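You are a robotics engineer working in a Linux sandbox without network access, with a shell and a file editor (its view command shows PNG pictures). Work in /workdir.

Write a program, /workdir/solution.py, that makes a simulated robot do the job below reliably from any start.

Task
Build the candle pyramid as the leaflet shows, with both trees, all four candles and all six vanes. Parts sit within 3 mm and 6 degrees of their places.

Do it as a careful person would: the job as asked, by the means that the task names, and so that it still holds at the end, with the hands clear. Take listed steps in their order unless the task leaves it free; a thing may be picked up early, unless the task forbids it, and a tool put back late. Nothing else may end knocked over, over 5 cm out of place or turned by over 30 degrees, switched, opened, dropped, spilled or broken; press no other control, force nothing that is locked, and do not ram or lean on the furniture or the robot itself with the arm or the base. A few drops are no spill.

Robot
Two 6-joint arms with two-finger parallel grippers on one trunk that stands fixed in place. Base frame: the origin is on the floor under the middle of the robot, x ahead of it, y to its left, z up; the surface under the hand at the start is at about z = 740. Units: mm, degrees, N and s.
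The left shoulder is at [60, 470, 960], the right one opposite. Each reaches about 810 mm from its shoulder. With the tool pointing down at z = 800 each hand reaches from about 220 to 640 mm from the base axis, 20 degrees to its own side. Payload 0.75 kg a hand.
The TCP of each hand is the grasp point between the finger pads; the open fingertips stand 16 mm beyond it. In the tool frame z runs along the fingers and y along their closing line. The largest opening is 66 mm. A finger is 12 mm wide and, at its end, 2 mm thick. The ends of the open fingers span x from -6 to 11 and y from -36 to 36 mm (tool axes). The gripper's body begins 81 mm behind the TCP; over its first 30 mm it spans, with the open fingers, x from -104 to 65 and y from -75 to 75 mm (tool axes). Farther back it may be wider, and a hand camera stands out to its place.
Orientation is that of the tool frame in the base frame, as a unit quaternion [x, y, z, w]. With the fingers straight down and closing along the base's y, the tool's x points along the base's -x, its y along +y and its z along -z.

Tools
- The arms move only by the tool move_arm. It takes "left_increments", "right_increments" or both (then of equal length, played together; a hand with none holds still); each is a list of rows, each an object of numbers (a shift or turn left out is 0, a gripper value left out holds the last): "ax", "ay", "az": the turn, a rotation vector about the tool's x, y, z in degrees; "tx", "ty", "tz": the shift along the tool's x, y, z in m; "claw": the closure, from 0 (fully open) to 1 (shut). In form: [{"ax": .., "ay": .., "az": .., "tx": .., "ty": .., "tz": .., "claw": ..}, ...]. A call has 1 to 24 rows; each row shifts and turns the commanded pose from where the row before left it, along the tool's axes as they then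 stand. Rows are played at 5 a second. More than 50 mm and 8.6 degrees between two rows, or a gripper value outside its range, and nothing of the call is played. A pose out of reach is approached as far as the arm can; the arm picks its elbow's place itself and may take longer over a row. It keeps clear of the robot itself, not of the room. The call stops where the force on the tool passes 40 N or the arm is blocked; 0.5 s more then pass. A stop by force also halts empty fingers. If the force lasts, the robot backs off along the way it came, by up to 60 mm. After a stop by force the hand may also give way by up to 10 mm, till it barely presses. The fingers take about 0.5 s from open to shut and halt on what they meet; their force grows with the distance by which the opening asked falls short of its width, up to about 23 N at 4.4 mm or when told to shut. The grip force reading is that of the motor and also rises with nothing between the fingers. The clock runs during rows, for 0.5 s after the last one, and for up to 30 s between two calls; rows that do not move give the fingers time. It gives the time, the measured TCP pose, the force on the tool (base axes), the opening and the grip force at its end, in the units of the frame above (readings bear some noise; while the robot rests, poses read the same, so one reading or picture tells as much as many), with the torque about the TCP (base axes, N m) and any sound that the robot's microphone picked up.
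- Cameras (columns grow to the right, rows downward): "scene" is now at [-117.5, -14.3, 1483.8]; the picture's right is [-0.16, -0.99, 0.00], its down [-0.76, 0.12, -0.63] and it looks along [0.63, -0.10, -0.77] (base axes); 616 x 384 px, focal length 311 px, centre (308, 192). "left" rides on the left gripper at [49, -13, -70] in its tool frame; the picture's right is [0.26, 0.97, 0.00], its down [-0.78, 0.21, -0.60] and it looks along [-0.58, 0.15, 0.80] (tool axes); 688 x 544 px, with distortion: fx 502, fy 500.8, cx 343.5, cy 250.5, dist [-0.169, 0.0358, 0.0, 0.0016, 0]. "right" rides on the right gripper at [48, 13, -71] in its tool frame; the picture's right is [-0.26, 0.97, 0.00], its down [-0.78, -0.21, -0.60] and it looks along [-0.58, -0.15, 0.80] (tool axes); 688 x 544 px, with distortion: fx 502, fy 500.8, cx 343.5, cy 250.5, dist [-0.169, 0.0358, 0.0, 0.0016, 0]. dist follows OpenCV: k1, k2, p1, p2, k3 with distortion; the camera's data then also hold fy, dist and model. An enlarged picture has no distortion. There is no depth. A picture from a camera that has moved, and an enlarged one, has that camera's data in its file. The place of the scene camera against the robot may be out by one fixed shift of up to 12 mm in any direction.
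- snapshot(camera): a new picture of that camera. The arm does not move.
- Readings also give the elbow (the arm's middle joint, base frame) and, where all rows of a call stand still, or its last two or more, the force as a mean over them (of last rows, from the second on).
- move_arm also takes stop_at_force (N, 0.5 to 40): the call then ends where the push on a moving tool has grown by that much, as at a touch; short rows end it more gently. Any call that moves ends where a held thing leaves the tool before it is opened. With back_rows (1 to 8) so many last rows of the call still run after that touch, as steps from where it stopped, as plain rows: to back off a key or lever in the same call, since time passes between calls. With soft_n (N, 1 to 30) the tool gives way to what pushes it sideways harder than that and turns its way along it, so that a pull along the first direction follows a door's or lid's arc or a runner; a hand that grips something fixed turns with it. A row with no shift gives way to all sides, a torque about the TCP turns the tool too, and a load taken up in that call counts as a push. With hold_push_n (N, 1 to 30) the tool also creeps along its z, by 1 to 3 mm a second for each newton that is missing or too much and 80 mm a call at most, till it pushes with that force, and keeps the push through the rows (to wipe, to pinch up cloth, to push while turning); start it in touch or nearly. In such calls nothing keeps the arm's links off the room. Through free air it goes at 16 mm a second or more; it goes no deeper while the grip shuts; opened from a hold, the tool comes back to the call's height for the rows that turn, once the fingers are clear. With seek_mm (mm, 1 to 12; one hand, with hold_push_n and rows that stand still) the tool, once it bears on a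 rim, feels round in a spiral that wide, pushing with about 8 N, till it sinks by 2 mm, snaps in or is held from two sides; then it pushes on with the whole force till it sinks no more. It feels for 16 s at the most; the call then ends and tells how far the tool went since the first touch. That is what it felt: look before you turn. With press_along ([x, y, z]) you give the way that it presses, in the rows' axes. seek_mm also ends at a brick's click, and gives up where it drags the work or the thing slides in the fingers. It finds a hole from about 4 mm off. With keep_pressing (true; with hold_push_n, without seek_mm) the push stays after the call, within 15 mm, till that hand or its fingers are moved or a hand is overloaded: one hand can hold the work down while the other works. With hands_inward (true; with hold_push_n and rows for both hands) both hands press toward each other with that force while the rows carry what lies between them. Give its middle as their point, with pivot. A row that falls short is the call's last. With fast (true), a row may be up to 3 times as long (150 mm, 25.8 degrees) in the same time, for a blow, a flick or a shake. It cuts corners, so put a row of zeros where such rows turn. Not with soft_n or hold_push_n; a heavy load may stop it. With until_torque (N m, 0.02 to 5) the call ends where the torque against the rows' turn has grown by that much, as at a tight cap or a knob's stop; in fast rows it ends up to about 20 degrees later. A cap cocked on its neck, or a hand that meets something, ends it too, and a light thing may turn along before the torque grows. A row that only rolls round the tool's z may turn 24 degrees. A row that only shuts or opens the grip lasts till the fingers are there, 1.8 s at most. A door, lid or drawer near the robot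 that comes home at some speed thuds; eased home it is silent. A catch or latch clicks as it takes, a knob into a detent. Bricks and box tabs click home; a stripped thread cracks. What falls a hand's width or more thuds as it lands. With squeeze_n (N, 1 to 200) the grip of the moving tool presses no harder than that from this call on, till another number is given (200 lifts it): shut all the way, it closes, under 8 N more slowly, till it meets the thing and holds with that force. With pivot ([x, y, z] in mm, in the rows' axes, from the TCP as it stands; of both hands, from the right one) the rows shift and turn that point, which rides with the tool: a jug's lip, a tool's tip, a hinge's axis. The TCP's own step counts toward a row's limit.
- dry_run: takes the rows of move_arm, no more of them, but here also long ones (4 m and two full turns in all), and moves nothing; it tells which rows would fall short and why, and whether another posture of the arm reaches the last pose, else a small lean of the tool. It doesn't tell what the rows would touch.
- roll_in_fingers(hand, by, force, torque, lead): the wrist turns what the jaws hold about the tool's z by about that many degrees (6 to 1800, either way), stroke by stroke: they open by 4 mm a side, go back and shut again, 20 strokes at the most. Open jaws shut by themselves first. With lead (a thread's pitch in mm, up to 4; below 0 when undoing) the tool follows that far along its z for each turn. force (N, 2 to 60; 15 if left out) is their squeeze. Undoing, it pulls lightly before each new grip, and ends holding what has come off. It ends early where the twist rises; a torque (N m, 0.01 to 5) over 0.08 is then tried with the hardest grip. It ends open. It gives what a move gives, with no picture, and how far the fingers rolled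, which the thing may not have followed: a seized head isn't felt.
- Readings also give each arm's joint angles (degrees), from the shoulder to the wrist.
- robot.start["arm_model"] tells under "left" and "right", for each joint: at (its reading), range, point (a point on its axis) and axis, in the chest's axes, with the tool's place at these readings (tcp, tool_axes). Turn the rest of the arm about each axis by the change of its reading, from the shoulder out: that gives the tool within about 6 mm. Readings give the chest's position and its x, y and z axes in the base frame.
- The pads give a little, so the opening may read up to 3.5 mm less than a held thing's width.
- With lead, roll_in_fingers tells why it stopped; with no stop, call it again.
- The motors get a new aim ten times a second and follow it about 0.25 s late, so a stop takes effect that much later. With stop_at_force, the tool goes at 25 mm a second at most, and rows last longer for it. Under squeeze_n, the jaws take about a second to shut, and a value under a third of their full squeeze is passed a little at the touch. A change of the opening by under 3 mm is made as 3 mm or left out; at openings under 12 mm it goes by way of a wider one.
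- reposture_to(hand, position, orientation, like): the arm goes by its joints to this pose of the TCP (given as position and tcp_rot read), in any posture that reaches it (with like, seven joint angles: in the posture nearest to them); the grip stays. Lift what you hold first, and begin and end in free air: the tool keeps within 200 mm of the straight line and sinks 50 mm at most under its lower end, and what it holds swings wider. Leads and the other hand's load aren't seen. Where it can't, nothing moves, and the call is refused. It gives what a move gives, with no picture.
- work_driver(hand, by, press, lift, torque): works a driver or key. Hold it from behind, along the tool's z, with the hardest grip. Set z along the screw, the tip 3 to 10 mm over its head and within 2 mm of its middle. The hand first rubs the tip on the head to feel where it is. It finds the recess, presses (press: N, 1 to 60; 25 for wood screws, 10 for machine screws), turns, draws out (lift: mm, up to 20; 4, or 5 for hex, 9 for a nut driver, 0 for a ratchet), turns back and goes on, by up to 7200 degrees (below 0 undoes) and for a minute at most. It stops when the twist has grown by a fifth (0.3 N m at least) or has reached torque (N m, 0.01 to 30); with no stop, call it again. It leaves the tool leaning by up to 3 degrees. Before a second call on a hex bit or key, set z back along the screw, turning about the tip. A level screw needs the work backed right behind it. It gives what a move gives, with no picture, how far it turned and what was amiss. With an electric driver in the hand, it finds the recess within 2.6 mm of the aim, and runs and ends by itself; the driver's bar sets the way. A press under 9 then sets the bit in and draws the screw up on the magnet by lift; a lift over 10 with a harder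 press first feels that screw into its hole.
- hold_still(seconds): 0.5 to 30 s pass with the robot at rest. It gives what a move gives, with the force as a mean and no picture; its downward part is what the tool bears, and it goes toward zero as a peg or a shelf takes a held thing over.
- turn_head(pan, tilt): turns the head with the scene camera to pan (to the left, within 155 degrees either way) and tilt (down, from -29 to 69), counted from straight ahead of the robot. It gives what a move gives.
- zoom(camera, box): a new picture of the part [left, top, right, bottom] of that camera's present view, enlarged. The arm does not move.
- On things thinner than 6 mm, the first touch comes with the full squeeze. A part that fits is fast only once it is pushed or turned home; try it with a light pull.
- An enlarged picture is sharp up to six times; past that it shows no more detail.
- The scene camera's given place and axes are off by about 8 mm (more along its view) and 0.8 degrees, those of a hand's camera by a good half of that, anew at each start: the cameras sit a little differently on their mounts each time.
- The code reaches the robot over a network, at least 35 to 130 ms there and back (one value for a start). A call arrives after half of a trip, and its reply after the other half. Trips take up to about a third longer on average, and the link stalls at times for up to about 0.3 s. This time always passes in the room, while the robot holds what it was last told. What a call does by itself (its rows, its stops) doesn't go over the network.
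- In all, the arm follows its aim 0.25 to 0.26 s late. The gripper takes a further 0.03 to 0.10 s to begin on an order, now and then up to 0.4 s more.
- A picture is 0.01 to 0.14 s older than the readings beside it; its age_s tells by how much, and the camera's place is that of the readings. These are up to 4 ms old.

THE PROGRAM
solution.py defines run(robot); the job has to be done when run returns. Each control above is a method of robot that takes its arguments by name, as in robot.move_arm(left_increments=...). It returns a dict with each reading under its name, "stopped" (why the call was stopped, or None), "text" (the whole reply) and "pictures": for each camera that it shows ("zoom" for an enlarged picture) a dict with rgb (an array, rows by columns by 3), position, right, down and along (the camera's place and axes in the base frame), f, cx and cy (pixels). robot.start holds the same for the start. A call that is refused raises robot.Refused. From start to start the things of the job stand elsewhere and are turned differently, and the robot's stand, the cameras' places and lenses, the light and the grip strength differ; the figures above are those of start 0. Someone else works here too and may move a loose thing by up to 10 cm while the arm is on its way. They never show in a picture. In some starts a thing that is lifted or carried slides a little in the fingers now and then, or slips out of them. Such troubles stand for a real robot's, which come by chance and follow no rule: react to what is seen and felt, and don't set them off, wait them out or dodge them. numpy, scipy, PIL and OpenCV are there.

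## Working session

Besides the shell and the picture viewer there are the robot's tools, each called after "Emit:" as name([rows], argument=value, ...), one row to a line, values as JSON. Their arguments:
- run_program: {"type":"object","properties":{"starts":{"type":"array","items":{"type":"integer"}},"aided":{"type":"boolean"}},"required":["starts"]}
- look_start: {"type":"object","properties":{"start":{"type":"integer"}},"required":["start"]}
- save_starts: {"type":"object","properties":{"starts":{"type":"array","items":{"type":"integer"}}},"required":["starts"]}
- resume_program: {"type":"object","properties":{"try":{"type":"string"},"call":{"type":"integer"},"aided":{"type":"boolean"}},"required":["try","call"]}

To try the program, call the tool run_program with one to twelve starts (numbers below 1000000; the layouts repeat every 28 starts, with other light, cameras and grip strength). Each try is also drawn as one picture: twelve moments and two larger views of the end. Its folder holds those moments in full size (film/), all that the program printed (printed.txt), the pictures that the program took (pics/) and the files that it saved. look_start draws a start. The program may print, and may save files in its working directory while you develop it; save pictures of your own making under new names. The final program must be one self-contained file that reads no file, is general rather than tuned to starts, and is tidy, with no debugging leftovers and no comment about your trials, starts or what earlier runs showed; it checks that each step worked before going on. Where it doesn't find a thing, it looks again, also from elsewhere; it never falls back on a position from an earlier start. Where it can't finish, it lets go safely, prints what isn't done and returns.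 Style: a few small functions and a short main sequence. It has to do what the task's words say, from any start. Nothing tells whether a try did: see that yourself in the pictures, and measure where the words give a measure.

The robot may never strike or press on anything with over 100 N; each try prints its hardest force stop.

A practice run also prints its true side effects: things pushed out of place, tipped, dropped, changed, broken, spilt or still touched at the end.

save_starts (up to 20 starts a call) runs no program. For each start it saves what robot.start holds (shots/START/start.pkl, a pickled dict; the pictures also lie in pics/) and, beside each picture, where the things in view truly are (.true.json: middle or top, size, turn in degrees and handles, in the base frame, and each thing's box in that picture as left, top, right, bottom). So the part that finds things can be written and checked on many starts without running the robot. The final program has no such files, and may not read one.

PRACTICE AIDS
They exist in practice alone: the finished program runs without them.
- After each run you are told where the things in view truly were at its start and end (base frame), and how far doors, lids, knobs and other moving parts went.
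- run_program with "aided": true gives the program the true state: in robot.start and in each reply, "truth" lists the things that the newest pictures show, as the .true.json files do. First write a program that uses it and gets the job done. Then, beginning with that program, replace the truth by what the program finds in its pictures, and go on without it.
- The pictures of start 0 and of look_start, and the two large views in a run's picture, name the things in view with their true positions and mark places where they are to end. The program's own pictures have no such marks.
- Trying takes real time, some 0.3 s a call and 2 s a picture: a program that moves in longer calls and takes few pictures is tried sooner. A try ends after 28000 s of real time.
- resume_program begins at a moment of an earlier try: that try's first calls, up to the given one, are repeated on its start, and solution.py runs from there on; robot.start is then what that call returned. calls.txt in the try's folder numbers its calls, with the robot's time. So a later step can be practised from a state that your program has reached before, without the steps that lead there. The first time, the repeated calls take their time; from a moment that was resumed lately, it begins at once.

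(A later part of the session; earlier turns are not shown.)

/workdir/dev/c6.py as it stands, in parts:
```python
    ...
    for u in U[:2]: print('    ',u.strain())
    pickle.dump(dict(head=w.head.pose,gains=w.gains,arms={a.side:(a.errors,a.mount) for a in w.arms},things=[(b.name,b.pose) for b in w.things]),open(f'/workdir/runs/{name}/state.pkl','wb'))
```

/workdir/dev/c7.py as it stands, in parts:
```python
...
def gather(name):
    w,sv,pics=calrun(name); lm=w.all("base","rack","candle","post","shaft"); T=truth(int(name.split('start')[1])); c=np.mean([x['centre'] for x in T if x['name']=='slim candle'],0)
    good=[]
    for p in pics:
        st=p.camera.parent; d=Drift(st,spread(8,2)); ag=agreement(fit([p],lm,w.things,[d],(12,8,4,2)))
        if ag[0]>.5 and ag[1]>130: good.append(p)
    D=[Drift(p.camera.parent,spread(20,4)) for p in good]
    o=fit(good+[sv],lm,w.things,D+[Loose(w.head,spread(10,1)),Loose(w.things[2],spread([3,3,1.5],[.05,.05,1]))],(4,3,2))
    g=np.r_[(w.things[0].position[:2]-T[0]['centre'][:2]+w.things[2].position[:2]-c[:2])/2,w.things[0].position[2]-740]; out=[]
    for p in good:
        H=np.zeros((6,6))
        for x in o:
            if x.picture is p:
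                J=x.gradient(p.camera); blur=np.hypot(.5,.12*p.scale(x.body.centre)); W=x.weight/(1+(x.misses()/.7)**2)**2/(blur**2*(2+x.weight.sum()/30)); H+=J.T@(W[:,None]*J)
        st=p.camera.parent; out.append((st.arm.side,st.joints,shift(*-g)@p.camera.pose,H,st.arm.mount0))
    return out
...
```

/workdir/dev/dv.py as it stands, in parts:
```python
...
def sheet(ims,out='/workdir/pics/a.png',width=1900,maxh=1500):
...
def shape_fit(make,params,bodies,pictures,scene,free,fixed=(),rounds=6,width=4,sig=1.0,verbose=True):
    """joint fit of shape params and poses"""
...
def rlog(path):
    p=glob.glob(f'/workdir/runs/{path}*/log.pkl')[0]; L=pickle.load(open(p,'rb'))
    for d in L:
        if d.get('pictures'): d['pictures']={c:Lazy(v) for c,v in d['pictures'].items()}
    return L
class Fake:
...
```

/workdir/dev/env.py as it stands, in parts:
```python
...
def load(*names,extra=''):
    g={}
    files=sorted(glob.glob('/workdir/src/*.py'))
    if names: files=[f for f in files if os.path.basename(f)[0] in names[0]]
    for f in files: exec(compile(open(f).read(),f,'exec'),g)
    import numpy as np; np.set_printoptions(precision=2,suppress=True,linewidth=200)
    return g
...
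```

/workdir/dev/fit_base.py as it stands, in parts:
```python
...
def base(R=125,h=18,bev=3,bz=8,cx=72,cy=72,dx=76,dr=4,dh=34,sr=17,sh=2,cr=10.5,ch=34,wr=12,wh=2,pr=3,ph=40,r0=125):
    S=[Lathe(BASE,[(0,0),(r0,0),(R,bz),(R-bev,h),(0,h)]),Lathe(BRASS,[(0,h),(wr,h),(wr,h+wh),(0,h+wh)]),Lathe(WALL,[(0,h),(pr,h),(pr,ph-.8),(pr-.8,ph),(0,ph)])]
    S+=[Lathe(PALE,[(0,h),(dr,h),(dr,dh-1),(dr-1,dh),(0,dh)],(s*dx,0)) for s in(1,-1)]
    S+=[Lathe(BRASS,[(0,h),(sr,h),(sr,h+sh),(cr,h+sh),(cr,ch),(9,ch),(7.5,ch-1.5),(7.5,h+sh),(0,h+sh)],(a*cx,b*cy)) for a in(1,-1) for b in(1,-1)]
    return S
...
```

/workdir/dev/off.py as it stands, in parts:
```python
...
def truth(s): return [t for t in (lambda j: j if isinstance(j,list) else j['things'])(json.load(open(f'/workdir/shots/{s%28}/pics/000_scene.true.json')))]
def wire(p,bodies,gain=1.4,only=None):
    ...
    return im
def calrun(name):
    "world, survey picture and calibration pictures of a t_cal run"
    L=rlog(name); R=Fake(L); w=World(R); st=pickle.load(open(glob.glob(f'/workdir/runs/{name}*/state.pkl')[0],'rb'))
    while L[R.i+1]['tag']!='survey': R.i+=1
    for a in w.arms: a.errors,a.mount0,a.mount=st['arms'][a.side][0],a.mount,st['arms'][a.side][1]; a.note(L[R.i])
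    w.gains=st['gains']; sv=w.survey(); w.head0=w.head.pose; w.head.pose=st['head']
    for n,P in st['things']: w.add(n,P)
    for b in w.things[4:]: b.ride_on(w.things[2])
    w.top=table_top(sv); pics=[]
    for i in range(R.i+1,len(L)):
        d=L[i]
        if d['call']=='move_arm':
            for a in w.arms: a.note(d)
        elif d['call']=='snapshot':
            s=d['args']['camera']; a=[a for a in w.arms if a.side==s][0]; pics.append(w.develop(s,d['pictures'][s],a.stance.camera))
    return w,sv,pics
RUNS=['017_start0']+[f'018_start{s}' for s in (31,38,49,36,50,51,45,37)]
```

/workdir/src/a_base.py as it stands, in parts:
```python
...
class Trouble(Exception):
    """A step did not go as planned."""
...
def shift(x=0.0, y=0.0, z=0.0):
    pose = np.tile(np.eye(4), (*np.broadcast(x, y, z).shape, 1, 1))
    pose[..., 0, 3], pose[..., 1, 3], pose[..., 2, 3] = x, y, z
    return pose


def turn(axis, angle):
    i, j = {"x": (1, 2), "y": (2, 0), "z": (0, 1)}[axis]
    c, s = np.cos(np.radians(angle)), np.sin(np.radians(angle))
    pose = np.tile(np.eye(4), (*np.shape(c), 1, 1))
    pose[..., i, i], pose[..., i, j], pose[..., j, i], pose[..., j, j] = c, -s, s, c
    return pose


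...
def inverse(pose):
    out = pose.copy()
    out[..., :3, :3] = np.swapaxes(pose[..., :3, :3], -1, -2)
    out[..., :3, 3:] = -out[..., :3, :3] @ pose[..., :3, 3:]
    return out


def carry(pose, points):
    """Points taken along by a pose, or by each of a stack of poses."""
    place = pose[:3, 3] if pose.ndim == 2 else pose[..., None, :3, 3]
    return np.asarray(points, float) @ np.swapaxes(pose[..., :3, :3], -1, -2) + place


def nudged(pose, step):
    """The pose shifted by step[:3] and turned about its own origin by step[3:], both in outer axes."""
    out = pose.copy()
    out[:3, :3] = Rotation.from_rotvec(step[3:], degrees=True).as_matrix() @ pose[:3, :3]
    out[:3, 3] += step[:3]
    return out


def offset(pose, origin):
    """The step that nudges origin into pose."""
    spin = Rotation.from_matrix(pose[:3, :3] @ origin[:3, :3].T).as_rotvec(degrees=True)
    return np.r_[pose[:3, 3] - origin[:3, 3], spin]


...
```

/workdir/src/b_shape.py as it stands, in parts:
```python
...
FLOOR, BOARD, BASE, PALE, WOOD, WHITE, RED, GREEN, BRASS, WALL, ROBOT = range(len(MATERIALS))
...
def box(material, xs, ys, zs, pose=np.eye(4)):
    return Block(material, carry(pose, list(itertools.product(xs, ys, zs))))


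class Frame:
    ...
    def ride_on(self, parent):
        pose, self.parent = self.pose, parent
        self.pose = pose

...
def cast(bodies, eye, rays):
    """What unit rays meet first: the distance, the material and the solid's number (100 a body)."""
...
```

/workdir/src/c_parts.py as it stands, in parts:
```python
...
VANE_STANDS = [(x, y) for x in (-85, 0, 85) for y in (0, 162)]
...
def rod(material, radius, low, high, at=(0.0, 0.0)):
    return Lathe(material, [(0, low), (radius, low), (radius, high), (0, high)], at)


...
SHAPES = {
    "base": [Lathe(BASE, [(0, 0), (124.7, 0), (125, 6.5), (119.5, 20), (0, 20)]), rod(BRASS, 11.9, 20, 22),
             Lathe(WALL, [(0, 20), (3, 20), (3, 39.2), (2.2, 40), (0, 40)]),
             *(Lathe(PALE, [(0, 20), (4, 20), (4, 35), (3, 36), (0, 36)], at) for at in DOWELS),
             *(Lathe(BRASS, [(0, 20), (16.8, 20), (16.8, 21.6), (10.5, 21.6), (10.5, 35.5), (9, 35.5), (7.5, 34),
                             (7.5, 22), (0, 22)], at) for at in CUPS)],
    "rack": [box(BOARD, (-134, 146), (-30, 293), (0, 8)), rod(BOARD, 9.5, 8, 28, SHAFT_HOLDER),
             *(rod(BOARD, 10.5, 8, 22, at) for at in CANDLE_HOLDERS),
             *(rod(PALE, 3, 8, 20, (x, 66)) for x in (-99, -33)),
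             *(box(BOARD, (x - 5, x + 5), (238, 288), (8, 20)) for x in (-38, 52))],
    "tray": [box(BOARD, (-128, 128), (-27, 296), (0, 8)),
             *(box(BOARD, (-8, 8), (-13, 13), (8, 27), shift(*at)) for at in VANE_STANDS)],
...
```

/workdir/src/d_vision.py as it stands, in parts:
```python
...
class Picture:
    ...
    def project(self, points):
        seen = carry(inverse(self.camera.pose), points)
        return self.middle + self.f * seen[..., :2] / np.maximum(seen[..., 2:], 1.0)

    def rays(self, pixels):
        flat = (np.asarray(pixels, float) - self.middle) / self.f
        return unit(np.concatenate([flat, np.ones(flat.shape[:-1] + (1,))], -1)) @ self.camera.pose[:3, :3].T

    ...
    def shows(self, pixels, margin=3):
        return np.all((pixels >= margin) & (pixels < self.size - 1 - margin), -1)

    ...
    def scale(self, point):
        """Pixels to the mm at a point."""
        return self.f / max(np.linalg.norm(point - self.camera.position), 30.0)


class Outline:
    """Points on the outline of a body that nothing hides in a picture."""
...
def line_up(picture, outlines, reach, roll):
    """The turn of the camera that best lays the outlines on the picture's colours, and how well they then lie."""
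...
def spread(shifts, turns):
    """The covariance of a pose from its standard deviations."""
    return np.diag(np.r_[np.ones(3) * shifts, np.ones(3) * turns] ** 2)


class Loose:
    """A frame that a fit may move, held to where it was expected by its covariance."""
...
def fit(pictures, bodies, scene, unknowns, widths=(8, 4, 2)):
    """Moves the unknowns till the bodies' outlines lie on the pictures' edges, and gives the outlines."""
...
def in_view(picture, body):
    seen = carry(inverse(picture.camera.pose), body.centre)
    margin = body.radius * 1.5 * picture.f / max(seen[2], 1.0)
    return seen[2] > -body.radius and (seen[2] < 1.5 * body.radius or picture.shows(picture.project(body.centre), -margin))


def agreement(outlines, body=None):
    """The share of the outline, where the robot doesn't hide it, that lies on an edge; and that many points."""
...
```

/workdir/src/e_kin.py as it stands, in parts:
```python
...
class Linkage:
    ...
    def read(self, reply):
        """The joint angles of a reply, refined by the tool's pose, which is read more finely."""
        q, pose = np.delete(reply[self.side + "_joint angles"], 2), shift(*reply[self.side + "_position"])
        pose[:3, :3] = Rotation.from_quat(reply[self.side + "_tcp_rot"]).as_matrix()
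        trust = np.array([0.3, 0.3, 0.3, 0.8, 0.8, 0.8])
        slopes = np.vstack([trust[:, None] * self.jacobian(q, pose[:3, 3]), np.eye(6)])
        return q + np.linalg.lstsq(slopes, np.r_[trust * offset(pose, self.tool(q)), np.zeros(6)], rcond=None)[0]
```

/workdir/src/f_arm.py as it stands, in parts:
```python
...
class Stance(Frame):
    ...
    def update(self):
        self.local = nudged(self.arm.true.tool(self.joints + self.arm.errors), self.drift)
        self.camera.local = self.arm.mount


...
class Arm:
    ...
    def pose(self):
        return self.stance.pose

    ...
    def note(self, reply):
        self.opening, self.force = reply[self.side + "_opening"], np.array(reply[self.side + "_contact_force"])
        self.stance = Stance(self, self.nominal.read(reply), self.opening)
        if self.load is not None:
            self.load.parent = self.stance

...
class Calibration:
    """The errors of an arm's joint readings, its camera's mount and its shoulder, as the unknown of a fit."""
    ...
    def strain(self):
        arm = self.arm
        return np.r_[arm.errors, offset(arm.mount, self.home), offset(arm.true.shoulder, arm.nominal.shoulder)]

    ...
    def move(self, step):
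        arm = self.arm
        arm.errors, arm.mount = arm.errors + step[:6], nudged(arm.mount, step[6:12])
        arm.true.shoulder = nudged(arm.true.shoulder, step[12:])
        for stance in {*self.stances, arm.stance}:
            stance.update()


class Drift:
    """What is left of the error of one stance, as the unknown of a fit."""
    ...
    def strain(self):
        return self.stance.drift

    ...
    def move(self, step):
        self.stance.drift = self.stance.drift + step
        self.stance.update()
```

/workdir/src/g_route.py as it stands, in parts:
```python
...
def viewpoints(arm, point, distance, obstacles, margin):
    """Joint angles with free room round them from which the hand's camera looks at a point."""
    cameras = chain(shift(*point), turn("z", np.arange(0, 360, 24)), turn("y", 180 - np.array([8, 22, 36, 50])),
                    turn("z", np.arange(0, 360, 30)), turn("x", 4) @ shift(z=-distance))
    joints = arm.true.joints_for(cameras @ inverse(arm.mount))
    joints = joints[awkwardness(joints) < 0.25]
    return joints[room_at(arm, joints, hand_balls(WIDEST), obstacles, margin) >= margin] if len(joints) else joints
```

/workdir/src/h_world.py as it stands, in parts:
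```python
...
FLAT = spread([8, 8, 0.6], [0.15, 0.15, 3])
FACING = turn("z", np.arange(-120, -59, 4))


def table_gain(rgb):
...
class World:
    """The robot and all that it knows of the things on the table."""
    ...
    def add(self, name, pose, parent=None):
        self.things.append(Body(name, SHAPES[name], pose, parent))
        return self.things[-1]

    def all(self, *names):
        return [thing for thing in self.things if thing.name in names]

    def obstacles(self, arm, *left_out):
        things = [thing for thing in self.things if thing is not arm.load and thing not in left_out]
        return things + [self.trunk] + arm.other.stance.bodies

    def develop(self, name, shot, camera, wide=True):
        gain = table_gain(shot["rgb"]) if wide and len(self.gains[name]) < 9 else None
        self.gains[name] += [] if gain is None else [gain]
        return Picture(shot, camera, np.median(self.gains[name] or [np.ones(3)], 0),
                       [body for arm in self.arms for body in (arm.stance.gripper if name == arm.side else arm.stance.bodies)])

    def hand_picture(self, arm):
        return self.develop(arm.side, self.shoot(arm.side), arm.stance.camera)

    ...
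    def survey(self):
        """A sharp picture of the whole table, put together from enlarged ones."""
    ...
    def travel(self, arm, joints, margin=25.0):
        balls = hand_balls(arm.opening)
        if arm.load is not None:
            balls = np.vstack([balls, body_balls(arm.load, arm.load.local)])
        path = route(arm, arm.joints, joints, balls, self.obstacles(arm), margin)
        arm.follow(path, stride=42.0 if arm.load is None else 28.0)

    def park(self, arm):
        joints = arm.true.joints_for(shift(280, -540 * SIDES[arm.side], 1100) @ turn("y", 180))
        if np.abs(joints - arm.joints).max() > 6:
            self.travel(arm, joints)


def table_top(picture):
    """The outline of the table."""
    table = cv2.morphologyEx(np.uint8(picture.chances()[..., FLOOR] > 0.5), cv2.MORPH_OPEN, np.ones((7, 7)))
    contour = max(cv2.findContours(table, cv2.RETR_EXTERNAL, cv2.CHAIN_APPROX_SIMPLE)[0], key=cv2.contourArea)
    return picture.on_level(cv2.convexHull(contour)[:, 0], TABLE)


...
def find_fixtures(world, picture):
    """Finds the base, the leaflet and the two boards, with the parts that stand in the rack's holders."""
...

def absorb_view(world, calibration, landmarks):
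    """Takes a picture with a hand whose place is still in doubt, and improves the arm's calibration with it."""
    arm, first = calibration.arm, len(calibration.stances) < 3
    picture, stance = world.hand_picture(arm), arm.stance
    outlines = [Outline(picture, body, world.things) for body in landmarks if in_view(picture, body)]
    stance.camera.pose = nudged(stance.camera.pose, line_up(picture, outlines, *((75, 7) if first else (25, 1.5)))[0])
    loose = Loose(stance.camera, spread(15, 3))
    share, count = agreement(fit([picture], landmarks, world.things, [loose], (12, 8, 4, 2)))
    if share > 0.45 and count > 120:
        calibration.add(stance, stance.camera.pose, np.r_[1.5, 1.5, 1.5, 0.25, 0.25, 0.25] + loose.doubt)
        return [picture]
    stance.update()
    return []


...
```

```bash
cd /workdir && python - <<'EOF'
p='/workdir/src/h_world.py'; s=open(p).read()
a=s.index("def absorb_view(")
s=s[:a]+'''def absorb_view(world, calibration):
    """Takes a picture with a hand whose place is still in doubt, and improves the arm's calibration with it."""
    arm, first, landmarks = calibration.arm, len(calibration.stances) < 3, world.all(*LANDMARKS)
    picture, stance = world.hand_picture(arm), arm.stance
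    outlines = [Outline(picture, body, world.things) for body in landmarks if in_view(picture, body)]
    stance.camera.pose = nudged(stance.camera.pose, line_up(picture, outlines, *((75, 7) if first else (30, 2)))[0])
    loose = Loose(stance.camera, spread(15, 3))
    share, count = agreement(fit([picture], landmarks, world.things, [loose], (12, 8, 4, 2)))
    if share > 0.45 and count > 60:
        calibration.add(stance, stance.camera.pose, np.r_[1.5, 1.5, 1.5, 0.25, 0.25, 0.25] + loose.doubt)
        return [picture]
    stance.update()
    return []


def look_around(world, calibration):
    """Looks at the base and the nearer board from many sides."""
    arm, (base,), pictures, used = calibration.arm, world.all("base"), [], [calibration.arm.joints]
    board = min(world.all("rack", "tray"), key=lambda body: np.linalg.norm(body.centre - arm.true.shoulder[:3, 3]))
    between = (base.centre + board.centre) / 2
    for point in [base.centre, between, base.centre, board.centre, between] * 3:
        choices = viewpoints(arm, point, 330, world.obstacles(arm), 70 if len(pictures) < 3 else 45)
        if len(choices) and len(pictures) < 9:
            novelty = np.linalg.norm((choices[:, None] - used) * [1, 1.5, 1.5, 1, 1, 0.5], axis=2).min(1)
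            used.append(choices[np.argmax(novelty)])
            world.travel(arm, used[-1], 45)
            pictures += absorb_view(world, calibration)
    world.park(arm)
    if len(pictures) < 4:
        raise Trouble(f"the {arm.side} camera does not see the base")
    return pictures


def reconcile(world, calibrations, pictures):
    """Fits both arms, the scene camera and the fixtures to all pictures, trusting the arms' model more and more."""
    drifts = []
    for calibration in calibrations:
        for stance, (camera, _) in calibration.stances.items():
            drifts.append(Drift(stance, None))
            drifts[-1].move(offset(camera @ inverse(stance.camera.local), stance.pose))
    unknowns = [*calibrations, *drifts, Loose(world.head, spread(12, 1)),
                *(Loose(body, FLAT) for body in world.all("base", "rack", "tray"))]
    for looseness, width in ((4, 6), (1.5, 4), (0.6, 3), (0.25, 3), (0.25, 2)):
        for drift in drifts:
            drift.covariance = spread(looseness, looseness / 5)
        outlines = fit(pictures, world.all(*LANDMARKS), world.things, unknowns, [width])
    return outlines, unknowns


def calibrate(world, survey):
    """Learns where the hands and the cameras truly are."""
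    calibrations = [Calibration(arm) for arm in world.arms]
    return reconcile(world, calibrations, [survey] + [p for each in calibrations for p in look_around(world, each)])
'''
s=s.replace('FACING = turn("z", np.arange(-120, -59, 4))\n','FACING = turn("z", np.arange(-120, -59, 4))\nLANDMARKS = "base", "rack", "tray", "candle", "post", "shaft"\n')
open(p,'w').write(s)
EOF
python - <<'EOF'
p='/workdir/dev/off.py'; s=open(p).read()
a=s.index("def calrun("); b=s.index("RUNS=")
s=s[:a]+'''def state_of(w): return dict(head=w.head.pose,gains=w.gains,arms={a.side:(a.errors,a.mount,a.true.shoulder) for a in w.arms},things=[(b.name,b.pose) for b in w.things])
def calrun(name):
    "world, survey picture and calibration pictures of a t_cal run"
    L=rlog(name); R=Fake(L); w=World(R); st=pickle.load(open(glob.glob(f'/workdir/runs/{name}*/state.pkl')[0],'rb'))
    while L[R.i+1]['tag']!='survey': R.i+=1
    for a in w.arms: a.mount0=a.mount; a.errors,a.mount,a.true.shoulder=st['arms'][a.side]; a.note(L[R.i])
    w.gains=st['gains']; sv=w.survey(); w.head0=w.head.pose; w.head.pose=st['head']
    for n,P in st['things']: w.add(n,P)
    for b in w.things[4:]: b.ride_on(w.things[2])
    w.top=table_top(sv); pics=[]
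    for i in range(R.i+1,len(L)):
        d=L[i]
        if d['call']=='move_arm':
            for a in w.arms: a.note(d)
        elif d['call']=='snapshot':
            s=d['args']['camera']; a=[a for a in w.arms if a.side==s][0]; pics.append(w.develop(s,d['pictures'][s],a.stance.camera))
    return w,sv,pics
def replay_cal(name):
    L=rlog(name); R=Fake(L); w=World(R)
    while L[R.i+1]['tag']!='survey': R.i+=1
    for a in w.arms: a.note(L[R.i])
    sv=w.survey(); find_fixtures(w,sv); C={a.side:Calibration(a) for a in w.arms}; pics=[sv]; n=0
    while R.i+1<len(L):
        d=L[R.i+1]
        if d['call']=='move_arm':
            R.i+=1
            for a in w.arms: a.note(d)
        else: pics+=absorb_view(w,C[d['args']['camera']]); n+=1
    o,U=reconcile(w,list(C.values()),pics)
    return w,pics,o,U,n
'''+s[b:]
open(p,'w').write(s)
EOF
cat > dev/c9.py <<'EOF'
from off import *
for name in RUNS[int(sys.argv[1])::2]:
    t=time.time(); w,pics,o,U,n=replay_cal(name); T=truth(int(name.split('start')[1])); c=np.mean([x['centre'] for x in T if x['name']=='slim candle'],0)
    D=[u for u in U if isinstance(u,Drift)]
    print(name,len(pics)-1,'of',n,'base',(w.things[0].position-T[0]['centre']+[0,0,20]).round(1),'rack',(w.things[2].position-c+[0,0,43]).round(1),'drift',np.std([d.stance.drift for d in D],0),round(agreement(o)[0],2),round(time.time()-t))
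    for u in U[:2]: print('    ',u.strain().round(1))
    pickle.dump(state_of(w),open(f'/workdir/runs/{name}/state.pkl','wb'))
EOF
cd dev; export OMP_NUM_THREADS=1; (python c9.py 0 > /tmp/o0 2>&1 & python c9.py 1 > /tmp/o1 2>&1; wait); cat /tmp/o0 /tmp/o1
```

```text
017_start0 18 of 19 base [1.6 2.9 0.9] rack [0.7 2.1 0.2] drift [0.07 0.07 0.07 0.02 0.01 0.02] 0.77 23
     [ 1.2  0.1 -0.2 -3.7  0.3 -0.3 -1.1  4.2 -7.6  0.1 -0.2 -0.1  1.8  0.5 -0.3  0.3 -0.2 -0. ]
     [-1.1  0.5 -0.   3.3  0.9 -0.7 -3.1  2.7 -4.1 -0.4 -0.5 -0.1  2.8  0.1  0.4  0.2 -0.6 -0. ]
018_start38 17 of 21 base [0.  1.2 0.2] rack [ 1.8  0.1 -0.2] drift [0.07 0.11 0.07 0.02 0.01 0.02] 0.79 20
     [-1.2 -0.6  0.1  2.6  1.2 -5.4  2.3 -3.4 -0.5 -0.1 -0.   0.3  0.3  1.8  0.  -0.1  0.4 -0. ]
     [ 1.1  0.1 -0.2 -2.5 -0.8  2.2  2.7 -2.  -4.2 -0.2  0.1  0.1 -0.8  0.5 -1.7 -0.1 -0.2  0. ]
018_start36 17 of 23 base [-0.5 -2.1  0.5] rack [-0.8 -2.2  0.2] drift [0.07 0.12 0.07 0.02 0.01 0.02] 0.78 23
     [-0.2  0.3  0.   0.5  1.   1.9  5.3  1.6 -7.8 -0.1  0.  -0.1  1.9 -0.5 -1.4 -0.  -0.5 -0. ]
     [-0.5  0.1  0.2  1.3  0.4 -1.2 -2.7  3.1 -3.7 -0.  -0.3 -0.1  0.6 -2.9 -1.1  0.1 -0.5 -0. ]
018_start51 18 of 18 base [ 5.5 -0.2 -0. ] rack [ 4.9 -0.1  0.4] drift [0.06 0.09 0.05 0.02 0.01 0.01] 0.77 17
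     [ 0.4 -0.   0.2 -1.1 -1.4 -0.6  0.1  0.1  1.5  0.1  0.2  0.   1.3  0.9 -1.2 -0.  -0.2 -0. ]
     [-0.8 -0.1  0.5  2.4 -1.7 -2.5 -7.2 -3.5  2.5  0.1 -0.4 -0.1  1.  -1.  -1.1  0.  -0.4 -0. ]
018_start37 17 of 19 base [-2.2  3.4  0.1] rack [-1.2  1.6 -0.3] drift [0.05 0.06 0.05 0.02 0.01 0.01] 0.76 19
     [-0.9  0.   0.   1.9  0.5  0.7 -8.   0.5  0.1 -0.3 -0.3 -0.  -2.   3.  -0.4 -0.1 -0.1  0. ]
     [-0.8 -0.1  0.2  3.3 -0.1 -2.2  5.1 -4.2 -4.6 -0.3 -0.2  0.  -0.2 -2.2  0.1  0.2 -0.1 -0. ]
018_start31 17 of 17 base [ 5.   1.8 -0.6] rack [ 5.8  1.6 -0. ] drift [0.09 0.1  0.07 0.02 0.01 0.02] 0.74 21
     [-0.8  0.3  0.2  1.6 -1.3  0.5 -1.7  2.  -2.9  0.6  0.  -0.  -0.7  2.3 -1.  -0.1 -0.4  0. ]
     [ 0.9  0.  -0.3 -1.8 -0.8  2.5  4.7  2.4 -2.8 -0.2  0.   0.1  2.8  0.9 -0.7 -0.1  0.1  0. ]
018_start49 23 of 26 base [-3.1 -1.   0.4] rack [-3.5 -1.3 -0.2] drift [0.1  0.11 0.07 0.02 0.02 0.02] 0.76 28
     [-1.   0.  -0.   3.6 -0.7 -4.4  2.9  1.8 -6.5 -0.2  0.5  0.1 -5.   3.5 -0.  -0.2 -0.1  0. ]
     [-0.1  0.2 -0.2  0.1  0.9 -0.7  3.   2.2 -3.3  0.2  0.3 -0.1 -2.  -1.  -1.2  0.1 -0.2 -0. ]
018_start50 17 of 18 base [2.9 9.6 0.5] rack [ 5.9  8.6 -0.2] drift [0.08 0.12 0.07 0.02 0.01 0.02] 0.79 23
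     [-0.3  0.6 -0.8 -0.8  0.8  3.4  3.   1.9 -1.4 -0.3  0.2 -0.2 -3.5  5.9 -0.   0.1 -0.3 -0. ]
     [ 0.2  0.1  0.1  0.9 -0.2  2.3 -0.2  4.2 -3.9  0.5  0.1  0.   5.2  4.5 -1.5  0.2 -0.4  0. ]
018_start45 21 of 27 base [6.7 6.6 0.2] rack [ 8.3  5.3 -0.1] drift [0.09 0.07 0.09 0.03 0.01 0.02] 0.74 30
     [-0.7 -0.3 -0.4  1.3 -0.6  2.2 -2.3 -1.8 -0.2 -0.1 -0.6 -0.  -0.7  5.9 -3.9 -0.1  0.2  0. ]
     [-1.1 -0.1 -0.7  4.9 -0.9  0.  -8.2 -4.6  8.  -0.  -0.3  0.   1.6 -1.3 -2.1  0.2  0.1 -0. ]
```

```bash
cd /workdir/dev && cat > b1.py <<'EOF'
from off import *
def tray(w=128,y0=-27,y1=296,h=8,sx=85,sy=162,a=8,b=13,sh=27,cx=0):
    return [box(BOARD,(cx-w,cx+w),(y0,y1),(0,h))]+[box(BOARD,(-a,a),(-b,b),(h,sh),shift(x,y)) for x in (-sx,0,sx) for y in (0,sy)]
def rack(x0=-134,x1=146,y0=-30,y1=293,h=8,px=-99,px2=-33,py=66,ph=20,pr=3):
    return [box(BOARD,(x0,x1),(y0,y1),(0,h))]+SHAPES['rack'][1:6]+[rod(PALE,pr,8,ph,(x,py)) for x in (px,px2)]+SHAPES['rack'][8:]
for name in RUNS[int(sys.argv[1])::2][:3]:
    w,sv,pics=calrun(name); T=w.all('tray')[0]; R=w.all('rack')[0]
    print(name)
    P,o=shape_fit(tray,dict(w=128,y0=-27,y1=296,h=8),[T],pics+[sv],[T,w.things[0]],{T:spread([3,.01,.1],[.01,.01,1])},rounds=5,width=8,sig=4)
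    P,o=shape_fit(rack,dict(x0=-134,x1=146,y0=-30,y1=293,h=8,px=-99,px2=-33,py=66,ph=20,pr=3),[R],pics+[sv],[R]+w.things[4:],{R:spread([3,3,.1],[.01,.01,1])},rounds=5,width=6,sig=4)
    if name==RUNS[0]:
        sheet([wire(p,w.things) for p in pics[:9] if in_view(p,T)][:6],width=2400)
EOF
export OMP_NUM_THREADS=1; (python b1.py 0 > /tmp/o0 2>&1 & python b1.py 1 > /tmp/o1 2>&1; wait); cat /tmp/o0 /tmp/o1
```

```text
017_start0
w=129.22(0.08)  y0=-20.94(1.57)  y1=301.53(1.27)  h=8.91(0.22)
x0=-133.97(0.06)  x1=145.72(0.09)  y0=-29.88(0.06)  y1=292.57(0.11)  h=7.69(0.11)  px=-99.04(0.17)  px2=-33.13(0.17)  py=67.74(0.12)  ph=17.69(0.25)  pr=2.19(0.09)
018_start38
w=128.29(0.05)  y0=-29.58(0.54)  y1=292.86(0.55)  h=7.94(0.12)
x0=-133.97(0.04)  x1=145.77(0.07)  y0=-29.58(0.05)  y1=292.88(0.11)  h=7.54(0.10)  px=-99.09(0.11)  px2=-33.12(0.15)  py=67.85(0.09)  ph=17.41(0.23)  pr=2.34(0.07)
018_start36
w=128.34(0.06)  y0=-30.15(0.38)  y1=292.35(0.38)  h=8.07(0.12)
x0=-133.74(0.04)  x1=145.66(0.07)  y0=-29.65(0.06)  y1=292.79(0.11)  h=7.72(0.09)  px=-99.16(0.11)  px2=-33.09(0.13)  py=67.71(0.09)  ph=17.35(0.20)  pr=2.30(0.07)
018_start31
w=128.70(0.07)  y0=-29.69(0.50)  y1=293.24(0.50)  h=7.32(0.14)
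x0=-133.73(0.06)  x1=145.85(0.18)  y0=-29.58(0.08)  y1=292.49(0.15)  h=7.73(0.14)  px=-99.08(0.12)  px2=-33.01(0.17)  py=67.86(0.12)  ph=17.48(0.26)  pr=2.31(0.08)
018_start49
w=128.22(0.06)  y0=-29.09(0.37)  y1=292.93(0.37)  h=8.27(0.12)
x0=-133.82(0.04)  x1=145.43(0.09)  y0=-29.79(0.05)  y1=292.54(0.09)  h=7.56(0.09)  px=-99.32(0.09)  px2=-33.14(0.13)  py=67.82(0.08)  ph=17.29(0.19)  pr=2.40(0.06)
018_start50
w=128.77(0.05)  y0=-28.92(0.58)  y1=293.56(0.59)  h=7.87(0.12)
x0=-134.04(0.06)  x1=145.95(0.08)  y0=-29.68(0.05)  y1=293.17(0.13)  h=7.35(0.10)  px=-99.11(0.14)  px2=-33.05(0.14)  py=67.89(0.09)  ph=17.29(0.22)  pr=2.30(0.07)
```

View /workdir/pics/a.png

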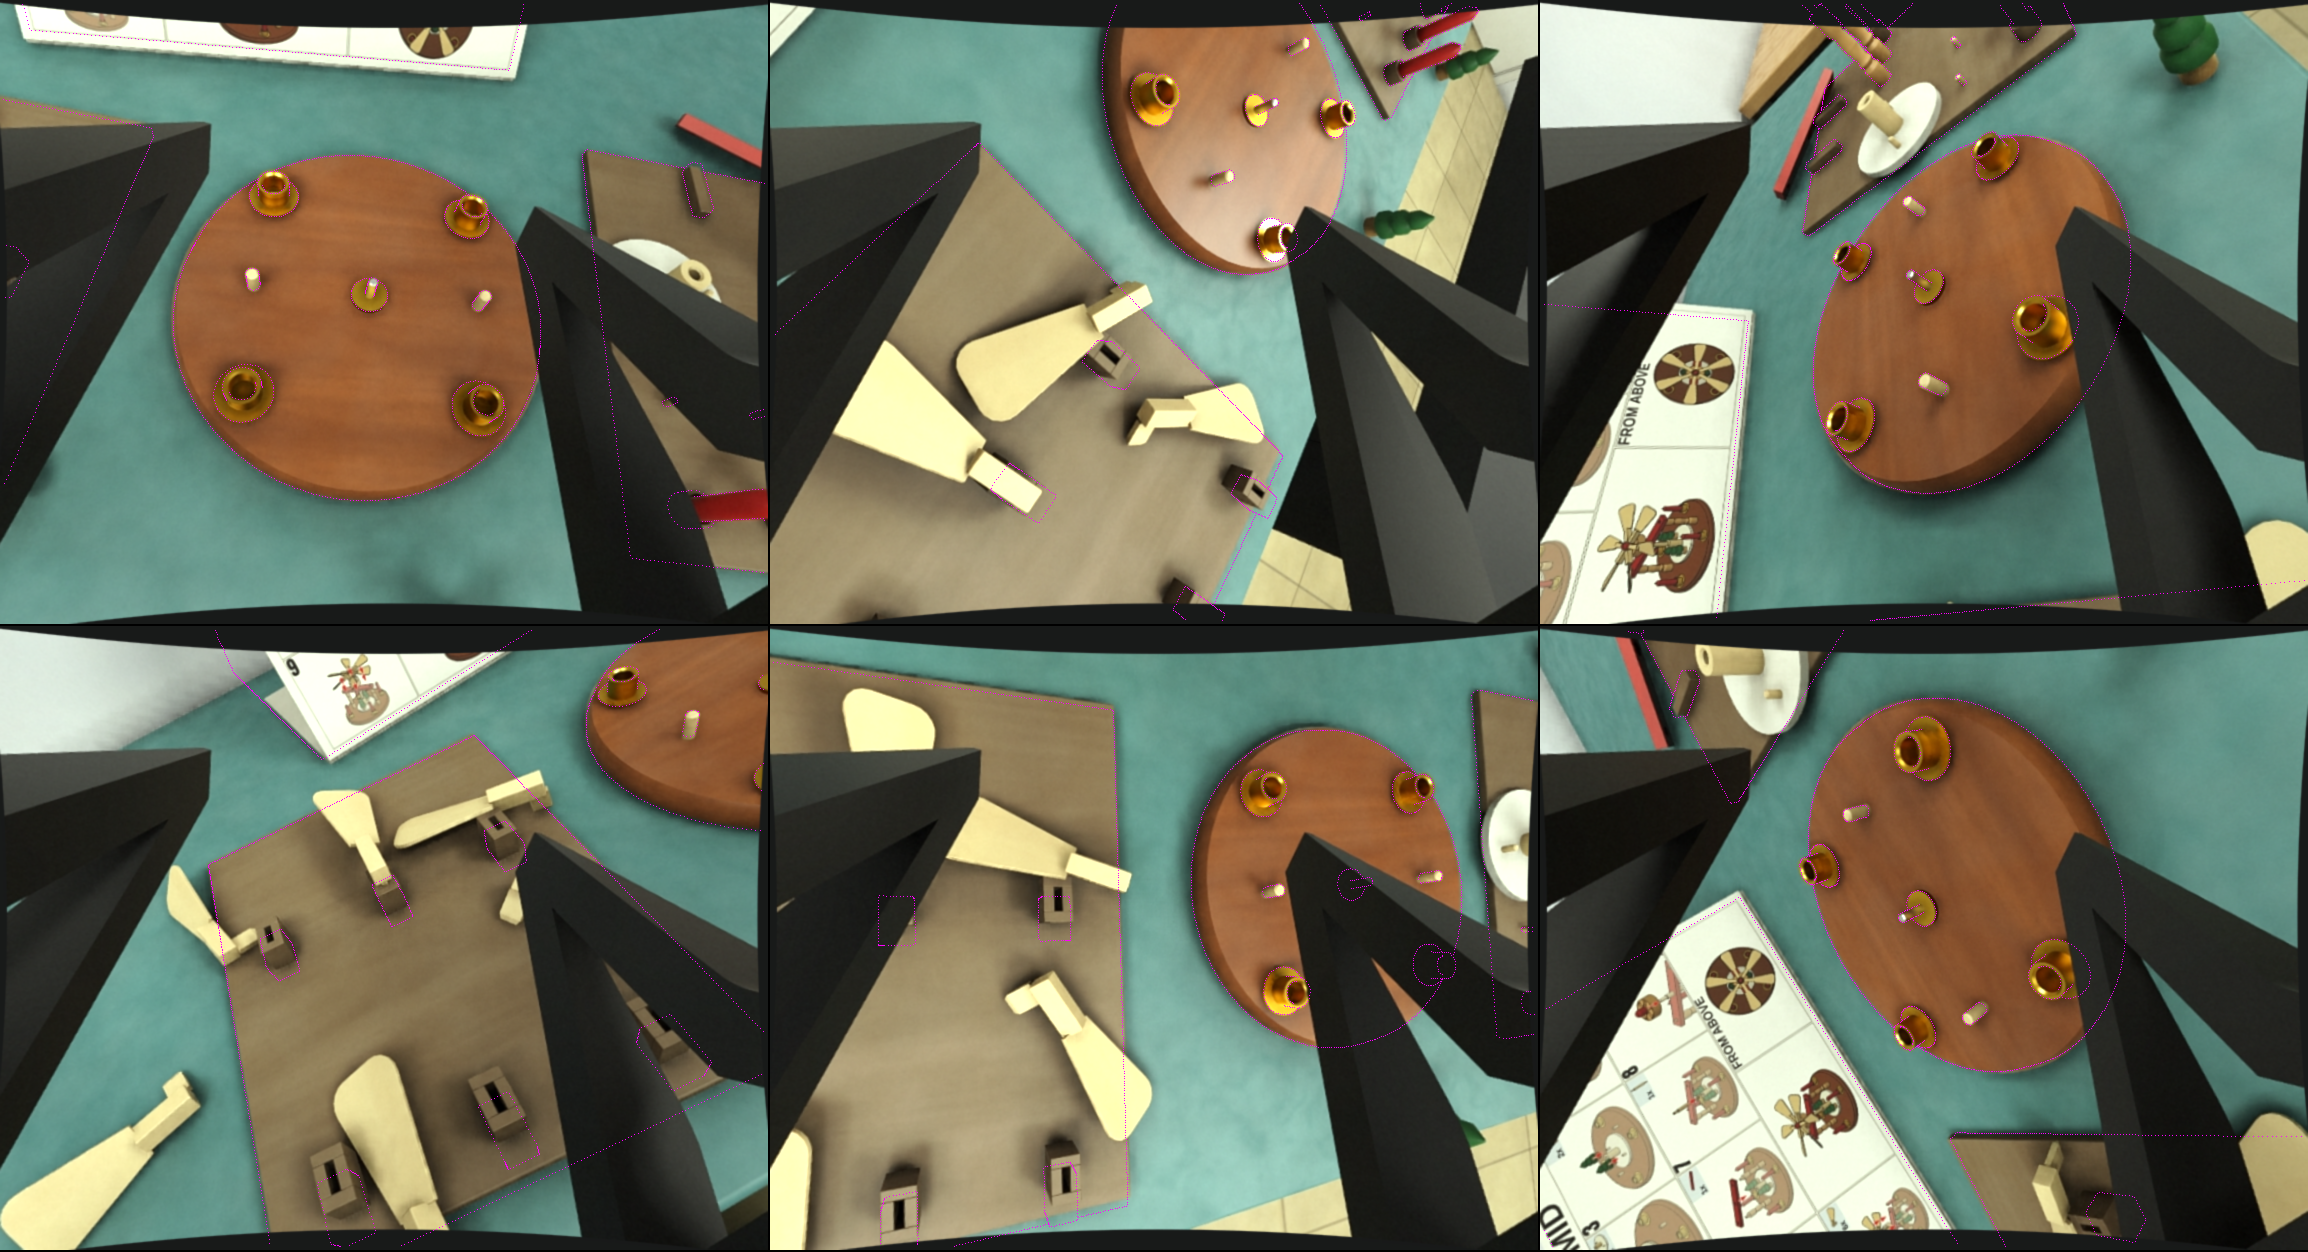

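```bash
cd /workdir && python - <<'EOF'
p='/workdir/src/h_world.py'; s=open(p).read()
s=s.replace("((4, 6), (1.5, 4), (0.6, 3), (0.25, 3), (0.25, 2))","((4, 18), (4, 10), (1.5, 6), (0.6, 4), (0.25, 3), (0.25, 2))")
open(p,'w').write(s)
p='/workdir/src/c_parts.py'; s=open(p).read()
s=s.replace("box(BOARD, (-134, 146), (-30, 293), (0, 8))","box(BOARD, (-133.9, 145.8), (-29.7, 292.8), (0, 8))")
s=s.replace("rod(PALE, 3, 8, 20, (x, 66))","rod(PALE, 2.5, 8, 18, (x, 68))")
s=s.replace("box(BOARD, (-128, 128), (-27, 296), (0, 8))","box(BOARD, (-128.4, 128.4), (-29.7, 292.8), (0, 8))")
open(p,'w').write(s)
EOF
cd dev; export OMP_NUM_THREADS=1; (python c9.py 0 > /tmp/o0 2>&1 & python c9.py 1 > /tmp/o1 2>&1; wait); cat /tmp/o0 /tmp/o1 | grep start
cat > b2.py <<'EOF'
from off import *
ims=[]
for name in RUNS[:3]:
    w,sv,pics=calrun(name); T=w.all('tray')[0]; R=w.all('rack')[0]
    for B,pts in ((T,[(x,y,20) for x,y in VANE_STANDS]),(R,[(-38,263,14),(52,263,14),(122,170,20),(50,170,10),(33,0,15)])):
        c=[]
        for p in pics:
            for X in carry(B.pose,pts):
                u=p.project(X)
                if p.shows(u,90) and p.scale(X)>1.3 and cast(p.grippers,p.camera.position,p.rays(u[None]))[1][0]!=ROBOT and (X-p.camera.position)@p.camera.pose[:3,2]>0: c.append((p.scale(X),p,u))
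        c.sort(key=lambda e:-e[0])
        for _,p,u in c[:6]:
            u=u.astype(int); ims.append(cv2.resize(wire(p,w.things,2)[u[1]-70:u[1]+70,u[0]-70:u[0]+70],None,fx=2,fy=2))
sheet(ims,width=1700)
EOF
python b2.py
```

```text
017_start0 18 of 19 base [1.5 2.9 0.5] rack [0.7 2.4 0.1] drift [0.05 0.05 0.06 0.02 0.01 0.02] 0.79 18
018_start38 18 of 21 base [-0.   1.3  0.2] rack [ 2.   0.1 -0.2] drift [0.07 0.1  0.06 0.02 0.01 0.02] 0.8 19
018_start36 18 of 23 base [-0.6 -2.1  0.7] rack [-1.  -2.1  0.1] drift [0.08 0.12 0.05 0.02 0.01 0.02] 0.8 20
018_start51 18 of 18 base [ 5.3 -0.2  0. ] rack [ 4.7 -0.   0.4] drift [0.06 0.09 0.05 0.02 0.01 0.01] 0.79 12
018_start37 19 of 19 base [-2.3  3.2  0.2] rack [-1.4  1.5 -0.3] drift [0.06 0.06 0.04 0.01 0.01 0.01] 0.76 15
018_start31 17 of 17 base [ 4.9  1.8 -0.5] rack [ 5.7  1.5 -0.1] drift [0.08 0.1  0.06 0.01 0.01 0.02] 0.76 21
018_start49 25 of 26 base [-3.  -1.3  0.3] rack [-3.4 -1.7 -0.2] drift [0.09 0.1  0.07 0.02 0.01 0.03] 0.77 24
018_start50 17 of 18 base [2.6 9.7 0.6] rack [ 5.8  8.9 -0.1] drift [0.06 0.1  0.06 0.02 0.01 0.02] 0.81 15
018_start45 23 of 27 base [6.6 6.3 0.2] rack [ 8.1  5.1 -0.2] drift [0.09 0.09 0.09 0.03 0.01 0.02] 0.75 19
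```

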